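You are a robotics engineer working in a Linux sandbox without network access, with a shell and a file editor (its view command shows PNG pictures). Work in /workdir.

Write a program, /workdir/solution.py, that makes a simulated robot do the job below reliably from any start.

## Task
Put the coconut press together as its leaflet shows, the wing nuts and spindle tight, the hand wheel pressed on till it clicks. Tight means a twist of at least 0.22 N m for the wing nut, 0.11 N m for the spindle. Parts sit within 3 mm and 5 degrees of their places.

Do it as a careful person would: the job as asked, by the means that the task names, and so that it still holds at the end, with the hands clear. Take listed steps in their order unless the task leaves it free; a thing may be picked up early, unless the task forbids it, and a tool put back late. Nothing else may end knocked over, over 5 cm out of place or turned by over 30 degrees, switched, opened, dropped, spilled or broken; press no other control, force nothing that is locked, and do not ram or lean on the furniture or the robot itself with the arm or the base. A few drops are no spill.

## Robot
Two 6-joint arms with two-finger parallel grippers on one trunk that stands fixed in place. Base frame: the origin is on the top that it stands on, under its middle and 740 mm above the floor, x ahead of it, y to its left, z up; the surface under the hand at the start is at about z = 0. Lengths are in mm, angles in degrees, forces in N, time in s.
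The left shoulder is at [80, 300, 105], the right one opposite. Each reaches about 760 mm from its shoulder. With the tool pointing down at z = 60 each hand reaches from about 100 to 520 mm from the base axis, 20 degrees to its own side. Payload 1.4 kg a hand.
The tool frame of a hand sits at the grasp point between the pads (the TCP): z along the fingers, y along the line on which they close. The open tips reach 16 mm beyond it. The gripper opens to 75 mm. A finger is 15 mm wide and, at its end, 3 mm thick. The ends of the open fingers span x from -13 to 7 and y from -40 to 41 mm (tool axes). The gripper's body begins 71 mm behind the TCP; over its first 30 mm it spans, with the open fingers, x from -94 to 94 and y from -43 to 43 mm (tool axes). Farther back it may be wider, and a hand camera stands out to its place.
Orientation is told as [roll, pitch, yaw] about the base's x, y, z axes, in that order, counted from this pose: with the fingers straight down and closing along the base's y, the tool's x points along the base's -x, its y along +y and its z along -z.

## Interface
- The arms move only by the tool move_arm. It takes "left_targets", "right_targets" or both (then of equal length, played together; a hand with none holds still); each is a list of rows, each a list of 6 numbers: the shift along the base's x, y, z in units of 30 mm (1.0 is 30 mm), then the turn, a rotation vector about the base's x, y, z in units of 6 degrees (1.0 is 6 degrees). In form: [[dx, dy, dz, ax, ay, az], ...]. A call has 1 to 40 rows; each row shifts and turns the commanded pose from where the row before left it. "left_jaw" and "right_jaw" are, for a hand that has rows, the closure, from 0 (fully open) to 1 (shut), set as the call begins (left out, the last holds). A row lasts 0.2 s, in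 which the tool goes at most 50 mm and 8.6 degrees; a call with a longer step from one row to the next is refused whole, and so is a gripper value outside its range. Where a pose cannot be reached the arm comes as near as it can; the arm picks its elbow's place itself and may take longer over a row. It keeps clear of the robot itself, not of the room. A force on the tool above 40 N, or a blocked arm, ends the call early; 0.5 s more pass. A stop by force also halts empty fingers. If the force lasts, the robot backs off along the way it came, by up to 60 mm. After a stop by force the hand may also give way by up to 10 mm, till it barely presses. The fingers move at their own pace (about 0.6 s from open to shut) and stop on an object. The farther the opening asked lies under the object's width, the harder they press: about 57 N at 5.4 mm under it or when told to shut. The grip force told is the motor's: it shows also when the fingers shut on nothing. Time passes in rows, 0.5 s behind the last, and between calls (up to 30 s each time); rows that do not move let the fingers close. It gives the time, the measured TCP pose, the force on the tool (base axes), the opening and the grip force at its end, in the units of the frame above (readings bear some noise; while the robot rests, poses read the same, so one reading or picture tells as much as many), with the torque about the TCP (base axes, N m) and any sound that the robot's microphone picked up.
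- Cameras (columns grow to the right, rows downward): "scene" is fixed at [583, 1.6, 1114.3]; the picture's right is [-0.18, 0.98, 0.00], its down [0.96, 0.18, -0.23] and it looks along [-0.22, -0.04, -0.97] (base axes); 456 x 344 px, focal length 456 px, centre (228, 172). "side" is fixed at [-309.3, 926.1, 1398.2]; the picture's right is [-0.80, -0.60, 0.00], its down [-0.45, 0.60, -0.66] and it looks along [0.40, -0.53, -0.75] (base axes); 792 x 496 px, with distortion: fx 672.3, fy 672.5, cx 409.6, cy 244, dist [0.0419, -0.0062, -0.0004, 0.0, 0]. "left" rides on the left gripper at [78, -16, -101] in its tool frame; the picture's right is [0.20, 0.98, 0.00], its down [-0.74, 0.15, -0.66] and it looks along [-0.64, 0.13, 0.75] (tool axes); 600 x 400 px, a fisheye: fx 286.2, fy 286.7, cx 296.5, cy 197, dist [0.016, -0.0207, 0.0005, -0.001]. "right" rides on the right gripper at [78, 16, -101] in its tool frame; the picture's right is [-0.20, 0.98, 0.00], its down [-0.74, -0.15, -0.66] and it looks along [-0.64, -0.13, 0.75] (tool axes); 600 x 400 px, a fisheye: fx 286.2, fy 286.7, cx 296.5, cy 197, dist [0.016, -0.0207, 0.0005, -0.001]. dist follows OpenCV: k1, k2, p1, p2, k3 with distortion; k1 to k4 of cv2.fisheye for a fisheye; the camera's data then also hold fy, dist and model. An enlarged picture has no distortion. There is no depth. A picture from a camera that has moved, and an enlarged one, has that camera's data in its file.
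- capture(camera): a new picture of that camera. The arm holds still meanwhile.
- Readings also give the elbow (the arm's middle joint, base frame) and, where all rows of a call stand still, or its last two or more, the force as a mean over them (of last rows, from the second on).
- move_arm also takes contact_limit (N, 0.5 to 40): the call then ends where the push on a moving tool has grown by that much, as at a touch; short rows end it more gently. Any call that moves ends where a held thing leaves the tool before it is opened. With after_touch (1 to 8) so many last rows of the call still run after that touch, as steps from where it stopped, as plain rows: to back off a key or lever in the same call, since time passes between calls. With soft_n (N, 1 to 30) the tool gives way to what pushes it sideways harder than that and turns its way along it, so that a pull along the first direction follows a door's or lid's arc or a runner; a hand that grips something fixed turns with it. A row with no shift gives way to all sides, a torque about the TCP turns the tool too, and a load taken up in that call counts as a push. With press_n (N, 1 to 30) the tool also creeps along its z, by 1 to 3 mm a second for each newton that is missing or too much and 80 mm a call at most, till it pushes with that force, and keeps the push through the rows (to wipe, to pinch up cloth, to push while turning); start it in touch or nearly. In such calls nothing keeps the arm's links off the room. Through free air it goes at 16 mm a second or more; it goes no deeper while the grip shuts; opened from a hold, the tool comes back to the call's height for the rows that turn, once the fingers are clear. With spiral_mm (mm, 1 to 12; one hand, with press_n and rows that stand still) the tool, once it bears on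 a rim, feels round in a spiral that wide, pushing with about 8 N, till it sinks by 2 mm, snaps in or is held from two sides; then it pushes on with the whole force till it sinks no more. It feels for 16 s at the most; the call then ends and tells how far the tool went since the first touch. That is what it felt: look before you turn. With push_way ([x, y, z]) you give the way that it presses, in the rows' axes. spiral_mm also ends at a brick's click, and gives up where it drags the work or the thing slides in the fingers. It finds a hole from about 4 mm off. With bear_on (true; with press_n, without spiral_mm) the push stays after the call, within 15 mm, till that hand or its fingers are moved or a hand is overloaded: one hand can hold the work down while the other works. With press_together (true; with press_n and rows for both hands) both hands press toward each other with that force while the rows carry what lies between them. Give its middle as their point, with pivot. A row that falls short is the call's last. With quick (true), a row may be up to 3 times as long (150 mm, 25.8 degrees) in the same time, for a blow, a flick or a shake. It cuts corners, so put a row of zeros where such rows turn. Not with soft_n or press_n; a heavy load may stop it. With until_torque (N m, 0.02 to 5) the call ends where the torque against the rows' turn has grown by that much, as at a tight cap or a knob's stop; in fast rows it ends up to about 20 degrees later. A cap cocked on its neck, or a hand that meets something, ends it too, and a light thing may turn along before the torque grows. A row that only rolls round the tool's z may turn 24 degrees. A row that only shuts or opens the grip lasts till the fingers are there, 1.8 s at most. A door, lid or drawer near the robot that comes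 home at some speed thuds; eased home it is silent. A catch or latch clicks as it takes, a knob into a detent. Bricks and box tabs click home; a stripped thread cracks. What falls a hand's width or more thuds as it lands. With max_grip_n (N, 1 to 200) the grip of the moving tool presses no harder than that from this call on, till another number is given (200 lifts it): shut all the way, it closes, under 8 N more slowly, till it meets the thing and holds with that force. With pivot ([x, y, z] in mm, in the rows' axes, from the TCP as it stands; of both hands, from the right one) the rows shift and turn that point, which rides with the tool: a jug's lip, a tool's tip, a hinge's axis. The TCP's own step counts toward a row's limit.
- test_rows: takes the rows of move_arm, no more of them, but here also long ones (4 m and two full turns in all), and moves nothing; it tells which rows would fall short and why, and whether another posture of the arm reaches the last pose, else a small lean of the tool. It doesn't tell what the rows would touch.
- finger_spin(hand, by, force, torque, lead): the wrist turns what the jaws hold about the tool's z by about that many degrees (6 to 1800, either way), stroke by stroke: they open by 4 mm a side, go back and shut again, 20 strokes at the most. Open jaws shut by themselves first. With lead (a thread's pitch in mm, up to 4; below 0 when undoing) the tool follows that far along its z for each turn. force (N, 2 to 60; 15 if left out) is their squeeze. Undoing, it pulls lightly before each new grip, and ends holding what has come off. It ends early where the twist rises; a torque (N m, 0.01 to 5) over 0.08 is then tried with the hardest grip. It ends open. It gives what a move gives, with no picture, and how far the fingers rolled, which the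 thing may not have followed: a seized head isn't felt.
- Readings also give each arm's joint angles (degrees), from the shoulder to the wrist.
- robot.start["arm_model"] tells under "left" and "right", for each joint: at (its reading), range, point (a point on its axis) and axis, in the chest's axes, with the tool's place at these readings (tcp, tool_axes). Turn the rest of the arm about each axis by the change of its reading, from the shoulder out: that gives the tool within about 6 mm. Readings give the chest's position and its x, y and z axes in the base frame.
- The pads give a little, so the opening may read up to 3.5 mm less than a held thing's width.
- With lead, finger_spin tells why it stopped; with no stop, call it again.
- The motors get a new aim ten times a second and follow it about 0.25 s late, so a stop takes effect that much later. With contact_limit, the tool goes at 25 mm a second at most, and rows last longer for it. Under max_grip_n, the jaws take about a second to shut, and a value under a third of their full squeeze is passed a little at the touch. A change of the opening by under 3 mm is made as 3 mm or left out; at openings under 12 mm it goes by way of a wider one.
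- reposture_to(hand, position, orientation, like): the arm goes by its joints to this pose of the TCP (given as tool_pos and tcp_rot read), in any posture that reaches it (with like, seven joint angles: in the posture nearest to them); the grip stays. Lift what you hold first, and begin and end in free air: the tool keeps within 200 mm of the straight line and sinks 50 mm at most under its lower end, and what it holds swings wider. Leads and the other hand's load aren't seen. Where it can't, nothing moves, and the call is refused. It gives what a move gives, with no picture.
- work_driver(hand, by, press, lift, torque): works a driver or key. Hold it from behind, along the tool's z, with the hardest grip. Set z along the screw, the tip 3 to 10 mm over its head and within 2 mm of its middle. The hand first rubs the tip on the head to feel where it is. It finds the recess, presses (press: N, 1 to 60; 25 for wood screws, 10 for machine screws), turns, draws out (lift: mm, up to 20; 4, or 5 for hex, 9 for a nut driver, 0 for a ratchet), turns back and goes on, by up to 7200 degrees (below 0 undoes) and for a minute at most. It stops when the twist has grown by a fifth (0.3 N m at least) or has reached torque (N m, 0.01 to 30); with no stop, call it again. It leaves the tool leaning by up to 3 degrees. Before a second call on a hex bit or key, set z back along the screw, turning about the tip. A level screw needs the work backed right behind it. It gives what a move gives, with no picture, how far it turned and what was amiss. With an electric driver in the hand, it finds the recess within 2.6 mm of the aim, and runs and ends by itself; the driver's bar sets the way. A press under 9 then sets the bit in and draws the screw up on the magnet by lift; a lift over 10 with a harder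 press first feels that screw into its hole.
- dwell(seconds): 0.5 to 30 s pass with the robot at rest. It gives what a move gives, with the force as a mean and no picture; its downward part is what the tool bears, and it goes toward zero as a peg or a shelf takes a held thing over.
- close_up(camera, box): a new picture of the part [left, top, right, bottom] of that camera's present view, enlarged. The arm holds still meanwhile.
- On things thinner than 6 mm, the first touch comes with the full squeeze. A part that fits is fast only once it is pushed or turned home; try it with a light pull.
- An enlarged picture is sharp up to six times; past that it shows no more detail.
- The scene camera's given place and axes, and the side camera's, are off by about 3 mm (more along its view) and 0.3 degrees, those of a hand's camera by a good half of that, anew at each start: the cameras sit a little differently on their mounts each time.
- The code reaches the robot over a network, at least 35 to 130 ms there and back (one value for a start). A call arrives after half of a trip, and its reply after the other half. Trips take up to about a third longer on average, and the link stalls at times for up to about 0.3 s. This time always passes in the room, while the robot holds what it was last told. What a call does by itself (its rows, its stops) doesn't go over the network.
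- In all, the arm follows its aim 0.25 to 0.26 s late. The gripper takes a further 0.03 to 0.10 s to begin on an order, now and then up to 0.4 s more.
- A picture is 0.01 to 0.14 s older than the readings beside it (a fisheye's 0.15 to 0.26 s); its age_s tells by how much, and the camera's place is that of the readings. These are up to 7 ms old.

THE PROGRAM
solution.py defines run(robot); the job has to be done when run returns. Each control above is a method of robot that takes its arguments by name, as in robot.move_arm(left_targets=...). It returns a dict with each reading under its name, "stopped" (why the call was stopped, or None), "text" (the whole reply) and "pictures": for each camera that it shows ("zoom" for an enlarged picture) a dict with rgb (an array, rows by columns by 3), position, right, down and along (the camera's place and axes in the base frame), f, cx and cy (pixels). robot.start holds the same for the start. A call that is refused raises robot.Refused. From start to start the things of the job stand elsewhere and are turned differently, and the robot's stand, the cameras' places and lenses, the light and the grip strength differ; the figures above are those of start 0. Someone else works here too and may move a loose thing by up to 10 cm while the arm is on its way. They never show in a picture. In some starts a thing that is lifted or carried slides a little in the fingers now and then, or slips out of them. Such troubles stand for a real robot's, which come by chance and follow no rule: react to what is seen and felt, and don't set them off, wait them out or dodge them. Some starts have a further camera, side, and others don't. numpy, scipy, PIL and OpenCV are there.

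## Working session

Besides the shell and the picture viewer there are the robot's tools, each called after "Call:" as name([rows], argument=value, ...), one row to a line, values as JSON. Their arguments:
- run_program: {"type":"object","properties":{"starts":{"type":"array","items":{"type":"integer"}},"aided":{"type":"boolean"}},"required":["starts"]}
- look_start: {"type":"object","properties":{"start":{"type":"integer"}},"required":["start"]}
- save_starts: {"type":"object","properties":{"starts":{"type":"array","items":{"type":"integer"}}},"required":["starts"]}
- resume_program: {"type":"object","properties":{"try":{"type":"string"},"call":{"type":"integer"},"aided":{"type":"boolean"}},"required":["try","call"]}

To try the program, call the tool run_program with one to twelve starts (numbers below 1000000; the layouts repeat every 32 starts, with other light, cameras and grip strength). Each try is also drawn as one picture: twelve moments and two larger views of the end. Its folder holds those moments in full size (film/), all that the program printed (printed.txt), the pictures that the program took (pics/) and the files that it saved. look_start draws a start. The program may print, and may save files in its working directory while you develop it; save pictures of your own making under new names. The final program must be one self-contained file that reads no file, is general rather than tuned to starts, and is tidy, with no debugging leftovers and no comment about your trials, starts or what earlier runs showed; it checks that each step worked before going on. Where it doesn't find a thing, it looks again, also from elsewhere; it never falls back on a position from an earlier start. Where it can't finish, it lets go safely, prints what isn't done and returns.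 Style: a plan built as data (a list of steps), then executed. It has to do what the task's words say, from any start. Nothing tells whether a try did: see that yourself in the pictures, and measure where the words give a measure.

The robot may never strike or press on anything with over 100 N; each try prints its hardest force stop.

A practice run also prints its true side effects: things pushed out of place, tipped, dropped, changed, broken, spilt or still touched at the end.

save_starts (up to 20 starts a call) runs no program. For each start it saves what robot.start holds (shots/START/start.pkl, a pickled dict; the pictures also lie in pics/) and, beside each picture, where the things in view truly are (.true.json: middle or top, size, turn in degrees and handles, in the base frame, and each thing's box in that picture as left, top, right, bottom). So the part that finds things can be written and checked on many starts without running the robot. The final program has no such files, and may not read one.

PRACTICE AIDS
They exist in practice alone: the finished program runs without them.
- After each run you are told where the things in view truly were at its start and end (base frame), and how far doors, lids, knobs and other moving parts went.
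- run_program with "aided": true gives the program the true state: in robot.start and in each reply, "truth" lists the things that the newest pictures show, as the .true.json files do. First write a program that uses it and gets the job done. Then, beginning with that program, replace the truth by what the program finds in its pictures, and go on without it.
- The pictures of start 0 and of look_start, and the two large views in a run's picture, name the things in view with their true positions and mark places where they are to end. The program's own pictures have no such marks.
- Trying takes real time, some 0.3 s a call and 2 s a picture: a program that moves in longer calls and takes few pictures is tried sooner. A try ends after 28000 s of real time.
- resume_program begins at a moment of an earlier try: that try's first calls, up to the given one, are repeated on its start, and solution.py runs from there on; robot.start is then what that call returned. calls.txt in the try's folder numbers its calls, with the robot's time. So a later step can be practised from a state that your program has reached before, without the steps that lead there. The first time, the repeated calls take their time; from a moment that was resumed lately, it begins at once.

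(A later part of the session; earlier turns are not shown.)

```bash
cd /workdir && wc -l src/*.py dev/*.py && cat dev/shapes1.py
```

```text
    10 src/00_head.py
   214 src/10_geometry.py
   159 src/20_parts.py
   229 src/30_view.py
    91 src/40_belief.py
    44 src/45_hand.py
   233 src/50_arm.py
   277 src/60_world.py
   146 src/70_plan.py
    85 src/80_moves.py
   155 src/85_skills.py
    11 src/90_main.py
    74 dev/ba.py
    82 dev/base0.py
    25 dev/c_stage1.py
    40 dev/campose.py
    24 dev/colours.py
    24 dev/data.py
    30 dev/errfit.py
    37 dev/fingers.py
    24 dev/grid.py
    68 dev/harness.py
    33 dev/lib.py
    62 dev/measure.py
     9 dev/mont.py
    15 dev/plot.py
    34 dev/shapes0.py
    60 dev/shapes1.py
    43 dev/t_collect.py
    14 dev/t_fric.py
    16 dev/t_plan.py
    23 dev/t_servo.py
    10 dev/t_start.py
    27 dev/t_stiff.py
     7 dev/truth.py
  2435 total
def fillets(x, y, z, radius):
    size, bends = np.array([x, y, z], float) + [radius, -radius], []
    for axis, angle in itertools.product(range(3), range(15, 360, 30)):
        before, out, after = (np.roll(rot(X * (angle + turn)) @ Y, axis) for turn in (-15, 0, 15))
        ends = [np.where(out > 0.1, size[:, 1], np.where(out < -0.1, size[:, 0], size[:, k])) for k in (0, 1)]
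        bends.append((ends + radius * out, before, after))
    return bends
def arc(r, z, radius, first, last):
    return [(r + radius * np.cos(a), z + radius * np.sin(a), 0) for a in np.radians(np.arange(first, last + 1, 30))]
def m_stand(px=90., pr=9., sh=156., sr=4.9, st=182., sc=1.5, tr=3.9, gx=50., gy=50., gr=3.8, gz=59., gt=65., gtr=1.2, deck=52., pl=4.,
            wx=112., wy=76., wf=2., bx=115., b0=137.75, b1=79.25, bf=1.5, ry=105.5, ro=28.5, rt=11.5, rc=26.5, ri=24.2, rz=8.5):
    posts = [(s * px, 0, [(pr, deck, 1), (pr, sh, 1), (sr, sh, 0), (sr, st - sc, 0), (tr, st, 1), (0, st, 0)]) for s in (-1, 1)]
    pegs = [(gx * a, gy * b, [(gr, deck, 1), (gr, gz, 0), (gtr, gt, 1), (0, gt, 0)]) for a, b in CORNERS]
    ring = [(0, -ry, [(ro, pl, 1), (ro, rt, 1), (rc, rt, 1), (ri, rz, 1), (ri, pl, 1)])]
    wood, plate = np.array([(-wx, wx), (-wy, wy), (pl, deck)]), np.array([(-bx, bx), (-b0, b1), (0, pl)])
    return Shape(posts + pegs + ring, [box(*wood + [.6, -.6]), box(*plate + [.5, -.5])], bends=fillets(*wood, wf) + fillets(*plate, bf))
def m_pan(ro=66., ri=63., h=19., fl=2.7, pr=4., pz=7.5, pt=10.5, ptr=2., sR=52.2, sr=2.9, sz=7.5, st=12.5, str_=1., w=10.5, L=97.8, sh=11.6, wi=8.5, rb=66.):
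    dish = [(0, 0, 0), (rb, 0, 0), (ro, h, 0), (ri, h, 0), (ri, fl, 0), (pr, fl, 1), (pr, pz, 0), (ptr, pt, 1), (0, pt, 0)]
    studs = [(x, y, [(sr, fl, 1), (sr, sz, 0), (str_, st, 0)]) for x, y, _ in circle(sR, 0, 6)]
    a = np.radians(np.arange(-80, 261, 2))
    lines = [np.c_[r * np.cos(a), r * np.sin(a), np.full(len(a), z)] for r, z in ((rb, 0), (ro, h), (ri, h), (ri, fl))]
    lines += [[(x * s, -66, z), (x * s, -L, z)] for s in (-1, 1) for x, z in ((w, 0), (w, sh), (wi, sh))]
    lines.append([(-w, -L, sh), (-w, -L, 0), (w, -L, 0), (w, -L, sh)])
    S = Shape([(0, 0, dish)] + studs, [box((-w, w), (-L, -65), (0, 2.5)), box((-w, -wi), (-L, -65), (0, sh)), box((wi, w), (-L, -65), (0, sh))], lines)
    k = ~((S.edge >= len(lines)) & (np.hypot(*S.points[:, :2].T) > 60))
    for n in ('points', 'ways', 'before', 'after', 'edge'): setattr(S, n, getattr(S, n)[k])
    return S
def m_crossbar(L=106., w=16., t=11.6, br=14.2, bt=21.6, cr=8.2, ir=7.2, iz=20.6, hx=90., hr=5.6, z0=0.):
    size = ((-L, L), (-w, w))
    boss = (0, 0, [(br, t, 1), (br, bt, 1), (cr, bt, 1), (ir, iz, 0), (ir, 12, 0)])
    holes = [(s * hx, 0, [(hr, t, 1), (hr, t - .4, 0)]) for s in (-1, 1)]
    lines = [rectangle(*size, z) for z in (z0, t)] + [[(L * a, w * b, 0), (L * a, w * b, t)] for a, b in CORNERS]
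    return Shape([boss] + holes, [box(*size, (z0, t))], lines)
def m_nut(r=10.4, h=15.9, ri=5.3, t=2., z1=3.8, x2=19.9, z2=8.2, x3=22.1, z3=20.9, x4=20.6, z4=23.7, x5=14.1, z5=23.7, x6=10.4):
    wing = ((r, z1), (x2, z2), (x3, z3), (x4, z4), (x5, z5), (x6, h))
    faces = [[(s * x, y, z) for x, z in wing] for s in (-1, 1) for y in (-t, t)]
    return Shape([(0, 0, [(ri, 0, 0), (r, 0, 1), (r, h, 1), (ri, h, 1), (ri, 0, 0)])], [faces[0] + faces[1], faces[2] + faces[3]], faces)
def m_wheel(R=24.6, A=1.9, z0=14., z1=26., c1=1.5, d1=1.5, c0=1., d0=1., hr=11.4, hc=0.7):
    a = np.arange(73) * np.pi / 36
    ring = lambda inset, z: np.c_[(R - inset + A * np.cos(6 * a))[:, None] * np.c_[np.cos(a), np.sin(a)], np.full(73, z)]
    out = unit(np.cross(ring(0, 0)[np.r_[1:73, 1]] - ring(0, 0)[np.r_[71, 0:72]], Z))
    bends = [(ring(c0, z0), -Z, out - Z), (ring(0, z0 + d0), out - Z, out), (ring(0, z1 - d1), out, out + Z), (ring(c1, z1), out + Z, Z)]
    bends += [([ring(0, z0 + d0)[k], ring(0, z1 - d1)[k]], out[k] + out[k - 1], out[k] + out[k + 1]) for k in range(1, 72)]
    core = np.vstack([circle(R + A - 1.2, z, 6) for z in (z0 + .6, z1 - .6)])
    return Shape([(0, 0, [(0, 0, 0), (hr - hc, 0, 0), (hr, hc, 0), (hr, z0, 0)])], [core], bends=bends)
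def m_piston(r=43.5, c=1.5, cz=1.5, h=26., kr=12., kz=44., kt=10.2, H=46.):
    return turned((0, 0, 0), (r - c, 0, 0), (r, cz, 1), (r, h, 1), (kr, h, 1), (kr, kz, 1), (kt, H, 1), (0, H, 0))
def m_sieve(r=43., z1=3., r2=40.5, z2=5., kr=8., kz=18., kt=5., H=21.):
    return turned((0, 0, 0), (r, 0, 1), (r, z1, 0), (r2, z2, 0), (kr, z2, 1), (kr, kz, 1), (kt, H, 1), (0, H, 0))
def m_bag(r0=35.6, r1=39., r2=40.6, r3=41., r4=40.5, r5=38.5, z6=46.5, z7=50., tr=10.7, tz=51., nr=10.4, kr=12.6, H=65.):
    return turned((0, 0, 0), (r0, 0, 0), (r1, 3, 0), (r2, 9, 0), (r3, 22, 0), (r4, 36, 0), (r5, 42, 0), (33, z6, 0), (20, z7, 0), (tr, tz, 1), (nr, 54, 0), (kr, H, 1), (0, H, 0))
def m_cylinder(r=47., ri=45., br=46.4, b=1.6, z0=1.6, z1=86.4):
    return turned((ri, 0, 0), *arc(br, z0, b, -75, 45), (r, z0 + 1.5, 0), (r, z1 - 1.5, 0), *arc(br, z1, b, -45, 195), (ri, z1 - 1.5, 0), (ri, 0, 0))
def m_block(r=32., h=28., cr=8.2):
    return turned((0, 0, 0), (r, 0, 1), (r, h, 1), (cr, h, 1), (7.4, 27, 0), (7.4, 2, 0))
def m_beaker(r0=21., r1=22.5, z1=1.5, r2=25.2, z2=36., ro=26.2, H=38.3, ri=24., rf=20.8, zf=2.5):
    return turned((0, 0, 0), (r0, 0, 0), (r1, z1, 0), (r2, z2, 0), (ro, z2, 1), (ro, H, 1), (ri, H, 1), (rf, zf, 1), (0, zf, 0))
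def m_spindle(r0=5., r=6.6, z0=2., cr=13.7, c0=50., c1=64., pr=4.8, pz=74., pt=3.8, H=75.):
    return turned((0, 0, 0), (r0, 0, 1), (r, z0, 0), (r, c0, 0), (cr, c0, 1), (cr, c1, 1), (pr, c1, 0), (pr, pz, 0), (pt, H, 1), (0, H, 0))
MAKE = {k[2:]: v for k, v in list(globals().items()) if k.startswith('m_')}
```

```bash
cd /workdir && cat src/00_head.py src/10_geometry.py src/20_parts.py
```

```text
import copy
import functools
import itertools

import cv2
import numpy as np
from scipy import ndimage
from scipy.sparse.csgraph import dijkstra
from scipy.spatial import ConvexHull

# ---------------------------------------------------------------- geometry (mm, degrees)

X, Y, Z = np.eye(3)


def unit(v):
    return v / (np.linalg.norm(v, axis=-1, keepdims=True) + 1e-12)


def rot(vector):
    """Rotation matrix of a rotation vector in degrees."""
    return cv2.Rodrigues(np.radians(np.asarray(vector, float)))[0]


def rotvec(R):
    v = np.array([R[2, 1] - R[1, 2], R[0, 2] - R[2, 0], R[1, 0] - R[0, 1]]) / 2
    sine = np.linalg.norm(v)
    return v / (sine + 1e-15) * np.degrees(np.arctan2(sine, (np.trace(R[:3, :3]) - 1) / 2))


def spin(axis, angle):
    """Rotation matrices about axis 0, 1 or 2, for an array of angles."""
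    angle = np.radians(angle)
    i, j = (axis + 1) % 3, (axis + 2) % 3
    R = np.zeros(np.shape(angle) + (3, 3))
    R[..., axis, axis] = 1
    R[..., i, i] = R[..., j, j] = np.cos(angle)
    R[..., j, i] = np.sin(angle)
    R[..., i, j] = -R[..., j, i]
    return R


def frame(p=(0, 0, 0), R=np.eye(3)):
    T = np.zeros(np.broadcast_shapes(np.shape(p)[:-1], R.shape[:-2]) + (4, 4))
    T[..., :3, :3], T[..., :3, 3], T[..., 3, 3] = R, p, 1
    return T


def flat(x, y, yaw=0.0, z=0.0):
    """An upright frame."""
    return frame((x, y, z), rot(Z * yaw))


def inv(T):
    return np.linalg.inv(T)


def apply(T, points):
    return np.asarray(points) @ T[:3, :3].T + T[:3, 3]


def nudge(T, d):
    """T shifted by d[:3] and turned about its own origin by d[3:], both in the outer axes."""
    return frame(T[:3, 3] + d[:3], rot(d[3:]) @ T[:3, :3])


def shifted(T, d):
    return frame(T[..., :3, 3] + d, T[..., :3, :3])


def between(A, B):
    """The nudge that takes A to B."""
    return np.r_[B[:3, 3] - A[:3, 3], rotvec(B[:3, :3] @ A[:3, :3].T)]


def yaw_of(T):
    return np.degrees(np.arctan2(T[1, 0], T[0, 0]))


def lean_of(T):
    return np.degrees(np.arccos(np.clip(T[2, 2], -1, 1)))


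def wrap(angle, period=360.0):
    return (angle + period / 2) % period - period / 2


def circle(radius, z=0.0, count=24, centre=(0, 0)):
    a = np.arange(count) * 2 * np.pi / count
    return np.c_[centre[0] + radius * np.cos(a), centre[1] + radius * np.sin(a), np.full(count, z)]


def box(x, y, z):
    return np.array([(a, b, c) for a in x for b in y for c in z], float)


class Shape:
    """A rigid thing: turned profiles and convex blocks, and the edges that show in pictures.

    A profile is (x, y, [(r, z, sharp), ...]), listed outward, upward and then inward.
    Lines are chains of points along sharp edges. Bends are chains with the normals of the
    faces beside them; like a profile's corners that are not sharp, they show only as silhouettes.
    """
    STEP, NEAR = 1.0, 64.0

    def __init__(self, lathes=(), blocks=(), lines=(), bends=()):
        self.lathes, self.blocks = lathes, [np.array(b, float) for b in blocks]
        self.planes = [np.unique(ConvexHull(b).equations.round(5), axis=0) for b in self.blocks]
        self.cones = np.array([(x, y, *a[:2], *b[:2]) for x, y, profile in lathes
                               for a, b in zip(profile, profile[1:])], float).reshape(-1, 6)
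        chains = [(line, 0, 0) for line in lines] + list(bends)
        for x, y, profile in lathes:
            ways = np.diff(np.array(profile, float)[:, :2], axis=0)
            for k, (r, z, sharp) in enumerate(profile):
                out = circle(1, 0, max(12, int(2 * np.pi * r / self.STEP)))
                out = np.vstack([out, out[:1]])
                if sharp:
                    chains.append((r * out + (x, y, z), 0, 0))
                elif 0 < k < len(ways) and np.linalg.det(ways[k - 1:k + 1]) > 0:
                    chains.append((r * out + (x, y, z), *(dz * out - dr * Z for dr, dz in ways[k - 1:k + 1])))
        rows = np.vstack([np.zeros((0, 13))] + [self._sample(k, *chain) for k, chain in enumerate(chains)])
        self.points, self.ways, self.before, self.after = np.split(rows[:, :12], 4, axis=1)
        self.edge, self.chains = rows[:, 12].astype(int), len(chains)
        self.pieces = self.blocks + [np.vstack([circle(r, z, 16, (x, y)) for r, z, _ in profile])
                                     for x, y, profile in lathes]
        corners = np.vstack(self.pieces)
        self.corners = corners[ConvexHull(corners).vertices]
        self.low, self.high = corners.min(0), corners.max(0)
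        self.centre = (self.low + self.high) / 2
        self.radius = np.linalg.norm(corners - self.centre, axis=1).max()

    def _sample(self, number, chain, before, after):
        """Evenly spaced points of a chain, each with its direction, the normals and the chain's number."""
        chain = np.array(chain, float)
        steps = np.diff(chain, axis=0)
        run = np.r_[0, np.cumsum(np.linalg.norm(steps, axis=1))]
        count = max(1, round(run[-1] / self.STEP))
        at = np.interp((np.arange(count) + 0.5) / count * run[-1], run, np.arange(len(chain)))
        k = at.astype(int)
        return np.c_[chain[k] + (at - k)[:, None] * steps[k], unit(steps[k]), (before + 0 * chain)[k],
                     (after + 0 * chain)[k], np.full(count, number)]

    def skin(self):
        """Points spread over the surface."""
        rims = [circle(r, z, int(r / 2) + 4, (x, y)) for x, y, r0, z0, r1, z1 in self.cones
                for r, z in np.linspace((r0, z0), (r1, z1), int(np.hypot(r1 - r0, z1 - z0) / 14) + 2)]
        skin = np.vstack([self.corners, self.points[::6]] + rims)
        return skin[np.unique(np.round(skin / 7), axis=0, return_index=True)[1]]

    def sections(self):
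        return [self._section(profile) for _, _, profile in self.lathes]

    def _section(self, profile):
        """Distances from a profile, on a grid of half millimetres."""
        points = np.array(profile, float)[:, :2]
        if points[-1, 0] == 0:
            points = np.vstack([points, (0, points[0, 1])])
        low = np.array([0, points[:, 1].min() - self.NEAR])
        solid = np.zeros((2 * (points.max(0) + self.NEAR - low)).astype(int)[::-1] + 1, np.uint8)
        cv2.fillPoly(solid, [np.round(2 * (points - low)).astype(np.int32)], 1)
        return low[1], ndimage.distance_transform_edt(solid == 0).T / 2

    def distance(self, points):
        """How far points lie from the solid; beyond NEAR it may be too little."""
        far = np.linalg.norm(points - points.clip(self.low, self.high), axis=1)
        near = far < self.NEAR
        p = points[near]
        found = [(p @ planes[:, :3].T + planes[:, 3]).max(1) for planes in self.planes]
        for (x, y, _), (floor, grid) in zip(self.lathes, self.sections):
            r, z = np.hypot(p[:, 0] - x, p[:, 1] - y), p[:, 2] - floor
            found.append(grid[(2 * r + 0.5).astype(int).clip(0, grid.shape[0] - 1),
                              (2 * z + 0.5).astype(int).clip(0, grid.shape[1] - 1)])
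        far[near] = np.maximum(far[near], np.min(found, axis=0))
        return far

    def outline(self, eye):
        """Points, directions and edge numbers of the edges and silhouettes for this eye point."""
        sight = eye - self.points
        shown = (self.before * sight).sum(1) * (self.after * sight).sum(1) <= 0
        rows = [np.c_[self.points[shown], self.ways[shown], np.zeros((shown.sum(), 6)), self.edge[shown]]]
        for k, (x, y, r0, z0, r1, z1) in enumerate(self.cones):
            if z1 - z0 < 1.5:
                continue
            c = (r0 + (r1 - r0) / (z1 - z0) * (eye[2] - z0)) / (np.hypot(eye[0] - x, eye[1] - y) + 1e-9)
            for side in (0, 1) if abs(c) < 0.98 else ():
                a = np.arctan2(eye[1] - y, eye[0] - x) + (2 * side - 1) * np.arccos(c)
                ends = [(x + r * np.cos(a), y + r * np.sin(a), z) for r, z in ((r0, z0), (r1, z1))]
                rows.append(self._sample(self.chains + 2 * k + side, ends, 0, 0))
        rows = np.vstack(rows)
        return rows[:, :3], rows[:, 3:6], rows[:, 12].astype(int)

    def hides(self, points, eye, start=1.2):
        """Which points does this solid hide from the eye?"""
        way = eye - points
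        length = np.linalg.norm(way, axis=1)
        way = way / length[:, None]
        hidden = np.zeros(len(points), bool)
        near = np.linalg.norm(np.cross(self.centre - points, way), axis=1) < self.radius + 1
        if not near.any():
            return hidden
        p, w, length = points[near], way[near], length[near, None]
        hit = np.zeros(len(p), bool)
        with np.errstate(all="ignore"):
            for planes in self.planes:
                height, rate = p @ planes[:, :3].T + planes[:, 3] + 0.15, w @ planes[:, :3].T
                t = -height / rate
                enter = np.where(rate < 0, t, start).max(1).clip(start)
                hit |= enter < np.where(rate >= 0, t, length).min(1)
            if len(self.cones):
                x, y, r0, z0, r1, z1 = self.cones.T
                z1 = np.where(z1 == z0, z0 + 0.02, z1)
                slope = (r1 - r0) / (z1 - z0)
                px, py = p[:, :1] - x, p[:, 1:2] - y
                r, dr = r0 - 0.15 * np.sign(z1 - z0) + slope * (p[:, 2:] - z0), slope * w[:, 2:]
                a = w[:, :1] ** 2 + w[:, 1:2] ** 2 - dr ** 2
                b = px * w[:, :1] + py * w[:, 1:2] - r * dr
                root = np.sqrt(b * b - a * (px ** 2 + py ** 2 - r ** 2))
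                for t in ((-b - root) / a, (-b + root) / a):
                    share = (p[:, 2:] + t * w[:, 2:] - z0) / (z1 - z0)
                    hit |= ((t > start) & (t < length) & (share >= 0) & (share <= 1)).any(1)
        hidden[near] = hit
        return hidden
# ---------------------------------------------------------------- the parts' shapes

def loop(points):
    return list(points) + [points[0]]


def rectangle(x, y, z):
    return loop([(x[0], y[0], z), (x[1], y[0], z), (x[1], y[1], z), (x[0], y[1], z)])


def turned(*profile):
    return Shape([(0, 0, profile)])


DECK, SHOULDER, STUD_TOP, POST_X = 52.0, 156.0, 182.0, 90.0
RING_Y, PLATE = -104.5, 4.0
CORNERS = list(itertools.product((-1, 1), repeat=2))


def make_stand():
    """Origin on the table midway between the posts; the beaker's ring lies along -y."""
    posts = [(s * POST_X, 0, [(9, DECK, 1), (9, SHOULDER, 1), (4.9, SHOULDER, 0), (4.9, STUD_TOP - 1, 0),
                              (3.9, STUD_TOP, 1), (0, STUD_TOP, 0)]) for s in (-1, 1)]
    pegs = [(50 * a, 50 * b, [(3.6, DECK, 1), (3.6, DECK + 7, 0), (1.2, DECK + 13, 0), (0, DECK + 13, 0)])
            for a, b in CORNERS]
    ring = [(0, RING_Y, [(27, PLATE, 1), (27, 9.5, 0), (24.2, 9.5, 1), (24.2, PLATE, 1)])]
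    wood, plate = ((-111.3, 111.3), (-75.2, 75.2)), ((-114.3, 114.3), (-137.3, 78.8))
    lines = [rectangle(*wood, DECK - 0.4), rectangle(*wood, PLATE + 0.5), rectangle(*plate, PLATE - 0.6)]
    lines += [[(111 * a, 75 * b, PLATE), (111 * a, 75 * b, DECK)] for a, b in CORNERS]
    return Shape(posts + pegs + ring, [box(*wood, (PLATE, DECK - 0.4)), box(*plate, (0, PLATE - 0.6))], lines)


def make_pan():
    """The spout points along -y."""
    dish = [(0, 0, 0), (66, 0, 1), (66, 19, 1), (63, 19, 1), (63, 2.7, 1), (4, 2.7, 1), (4, 7.5, 0),
            (2, 10.5, 0), (0, 10.5, 0)]
    studs = [(x, y, [(2.9, 2.7, 1), (2.9, 7.5, 0), (1, 12.5, 0)]) for x, y, _ in circle(52.2, 0, 6)]
    lines = [[(10.5 * s, -66, z), (10.5 * s, -97.8, z)] for s in (-1, 1) for z in (0, 11.6)]
    lines.append([(-10.5, -97.8, 11.6), (-10.5, -97.8, 0), (10.5, -97.8, 0), (10.5, -97.8, 11.6)])
    return Shape([(0, 0, dish)] + studs, [box((-10.5, 10.5), (-97.8, -65), (0, 11.6))], lines)


def make_crossbar():
    size = ((-106, 106), (-16, 16))
    boss = (0, 0, [(14.2, 11.6, 1), (14.2, 21.6, 1), (8.2, 21.6, 1), (7.2, 20.6, 0), (7.2, 12, 0)])
    holes = [(s * POST_X, 0, [(5.6, 11.6, 1), (5.6, 11.2, 0)]) for s in (-1, 1)]
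    lines = [rectangle(*size, z) for z in (0, 11.6)]
    lines += [[(106 * a, 16 * b, 0), (106 * a, 16 * b, 11.6)] for a, b in CORNERS]
    return Shape([boss] + holes, [box(*size, (0, 11.6))], lines)


def make_nut():
    """The wings lie along x."""
    wing = ((10.4, 3.8), (19.9, 8.2), (22.1, 20.9), (20.6, 23.7), (14.1, 23.7), (10.4, 15.9))
    faces = [[(s * x, y, z) for x, z in wing] for s in (-1, 1) for y in (-2, 2)]
    hub = [(5.3, 0, 0), (10.4, 0, 1), (10.4, 15.9, 1), (5.3, 15.9, 1), (5.3, 0, 0)]
    return Shape([(0, 0, hub)], [faces[0] + faces[1], faces[2] + faces[3]], faces)


def make_wheel():
    """Six lobes, one of them along x."""
    a = np.arange(49) * np.pi / 24
    r = 25 + 1.8 * np.cos(6 * a)
    rims = [np.c_[r * np.cos(a), r * np.sin(a), np.full(49, z)] for z in (14, 24.3)]
    core = np.vstack([circle(r, z, 6) for r, z in ((26, 14), (26, 24.3))])
    return Shape([(0, 0, [(0, 0, 0), (11.4, 0, 1), (11.4, 14, 0)])], [core], rims)


def make_leaflet():
    """A board that leans back along x."""
    face = [(-96, -210, 3), (-96, 210, 3), (56, 210, 263), (56, -210, 263)]
    return Shape([], [face + [(x, y, z) for x, z in ((96, 0), (62, 260)) for y in (-210, 210)]], [loop(face)])


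class Kind:
    """What a part looks like and how it may lie.

    colours: points in the part with the colour that they show;
    fold: how often it repeats in a turn about its z (0 for a round part);
    rests: the turns from upright in which it can lie on the table.
    """

    def __init__(self, shape, colours, fold=0, rests=((0, 0, 0),)):
        self.shape, self.fold = shape, fold
        self.colours = [(name, np.array(points, float)) for name, points in colours.items()]
        self.rests = [self._resting(rot(turn)) for turn in rests]

    def _resting(self, R):
        middle = R @ [0, 0, self.shape.centre[2]]
        return frame((-middle[0], -middle[1], -(self.shape.corners @ R[2]).min()), R)

    def marks(self, rest):
        """The coloured points of the part lying at rest, and points of the table around it."""
        marks = [(name, apply(rest, points)) for name, points in self.colours]
        if all(name != "table" for name, _ in marks):
            z = marks[0][1][:, 2].mean()
            foot, ways = apply(rest, self.shape.corners)[:, :2], circle(1, 0, 16)[:, :2]
            foot = foot[(ways @ foot.T).argmax(1)] + (6 + z / 2) * ways
            foot = np.vstack([foot, foot[:1]])
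            run = np.r_[0, np.cumsum(np.linalg.norm(np.diff(foot, axis=0), axis=1))]
            at = np.arange(16) / 16 * run[-1]
            marks.append(("table", np.c_[np.interp(at, run, foot[:, 0]), np.interp(at, run, foot[:, 1]), [z] * 16]))
        return marks

    def period(self, rest):
        """The turn on the table after which it looks the same (0: any)."""
        return 360 if rest[2, 2] ** 2 < 0.99 else 360 / self.fold if self.fold else 0


def rings(*sizes):
    return np.vstack([circle(r, z, 8) for r, z in sizes])


KINDS = {
    "stand": Kind(make_stand(), {"wood": box((-95, -45, 0, 45, 95), (-62, 0, 62), (DECK,)),
                                 "pale": box((-95, -50, 50, 95), (-127, -110), (PLATE,))}, 1),
    "leaflet": Kind(make_leaflet(), {"print": [(-96 + 152 * t, y, 3 + 260 * t) for t in (0.1, 0.35, 0.6, 0.85)
                                               for y in (-180, -110, -35, 35, 110, 180)],
                                     "table": [(-108, y, 0) for y in range(-200, 201, 50)]
                                     + [(-85, y, 0) for y in (-235, -225, 225, 235)]}, 1),
    "pan": Kind(make_pan(), {"pale": np.vstack([rings((58, 10), (25, 4)), box((-3, 3), (-75, -90), (6,))])}, 1),
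    "crossbar": Kind(make_crossbar(), {"red": box((-100, -70, -45, -25, 25, 45, 70, 100), (-9, 9), (10,))}, 2),
    "piston": Kind(turned((0, 0, 0), (43.3, 0, 1), (43.5, 26, 1), (12, 26, 1), (12, 43.5, 0), (10.3, 46, 1),
                          (0, 46, 0)), {"blue": rings((37, 16), (18, 24))}),
    "sieve": Kind(turned((0, 0, 0), (43, 0, 1), (43, 3.6, 1), (8, 3.6, 1), (8, 18, 1), (5, 21, 1), (0, 21, 0)),
                  {"brass": rings((37, 4), (18, 4))}),
    "bag": Kind(turned((0, 0, 0), (35.6, 0, 1), (40.3, 5, 0), (41.3, 22, 0), (40.3, 40, 1), (32.5, 47.4, 0),
                       (10.7, 51.5, 1), (10.7, 53, 0), (12.6, 65, 1), (0, 65, 0)),
                {"cream": rings((33, 32), (16, 48))}),
    "cylinder": Kind(turned((45, 0, 0), (48, 1.4, 1), (47, 3, 0), (47, 85, 0), (48, 86.4, 1), (45, 87.1, 1),
                            (45, 0, 1)), {"steel": rings((40, 20), (40, 72), (20, 48))}),
    "block": Kind(turned((0, 0, 0), (32, 0, 1), (32, 28, 1), (8.2, 28, 1), (7.4, 27, 0), (7.4, 2, 0)),
                  {"wood": rings((26, 16), (17, 24))}),
    "beaker": Kind(turned((0, 0, 0), (22.6, 0, 1), (25.6, 36, 0), (26.2, 36, 1), (26.2, 38.3, 1), (24, 38.3, 1),
                          (24, 36, 1), (21, 2, 0), (0, 2, 0)), {"grey": rings((17, 24), (8, 16))}),
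    "wheel": Kind(make_wheel(), {"black": rings((19, 20), (8, 20))}, 6),
    "nut": Kind(make_nut(), {"brass": np.vstack([circle(7.5, 12, 6), box((-17, -12, 12, 17), (0,), (16,))])}, 2),
    "spindle": Kind(turned((0, 0, 0), (5, 0, 1), (6.6, 2, 0), (6.6, 50, 0), (13.7, 50, 1), (13.7, 64, 1),
                           (4.8, 64, 0), (4.8, 74, 0), (3.8, 75, 1), (0, 75, 0)),
                    {"metal": np.vstack([box((0,), (0,), range(6, 72, 8)), box((0,), (-8, 8), (54, 60))])},
                    rests=((0, 81.6, 0),)),
}

# The middle and the spread of: red over blue, green over both and brightness (as logarithms,
# against the table top), and the amount of fine detail.
COLOURS = {
    "table": ((0, 0, -0.1, 0), (0.11, 0.055, 0.55, 1)),
    "wood": ((0.8, -0.07, -0.45, 0), (0.4, 0.11, 0.6, 1)),
    "brass": ((1.0, 0.15, -0.35, 0), (0.55, 0.14, 0.8, 1)),
    "red": ((1.15, -0.45, -0.7, 0), (0.6, 0.25, 0.65, 1)),
    "blue": ((-0.55, -0.05, -0.3, 0), (0.33, 0.1, 0.6, 1)),
    "pale": ((0.29, -0.045, 0.25, 0), (0.15, 0.06, 0.65, 1)),
    "cream": ((0.41, -0.02, 0.2, 0), (0.12, 0.05, 0.6, 1)),
    "grey": ((0.32, -0.04, -0.25, 0), (0.15, 0.06, 0.6, 1)),
    "black": ((0.26, -0.04, -1.15, 0), (0.18, 0.08, 0.5, 1)),
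    "steel": ((0.08, -0.02, -0.75, 0.07), (0.18, 0.07, 0.55, 0.06)),
    "metal": ((0.23, -0.04, -0.25, 0.07), (0.15, 0.06, 0.95, 0.055)),
    "print": ((0.38, -0.04, 0, 0.07), (0.28, 0.12, 0.9, 0.052)),
}
```

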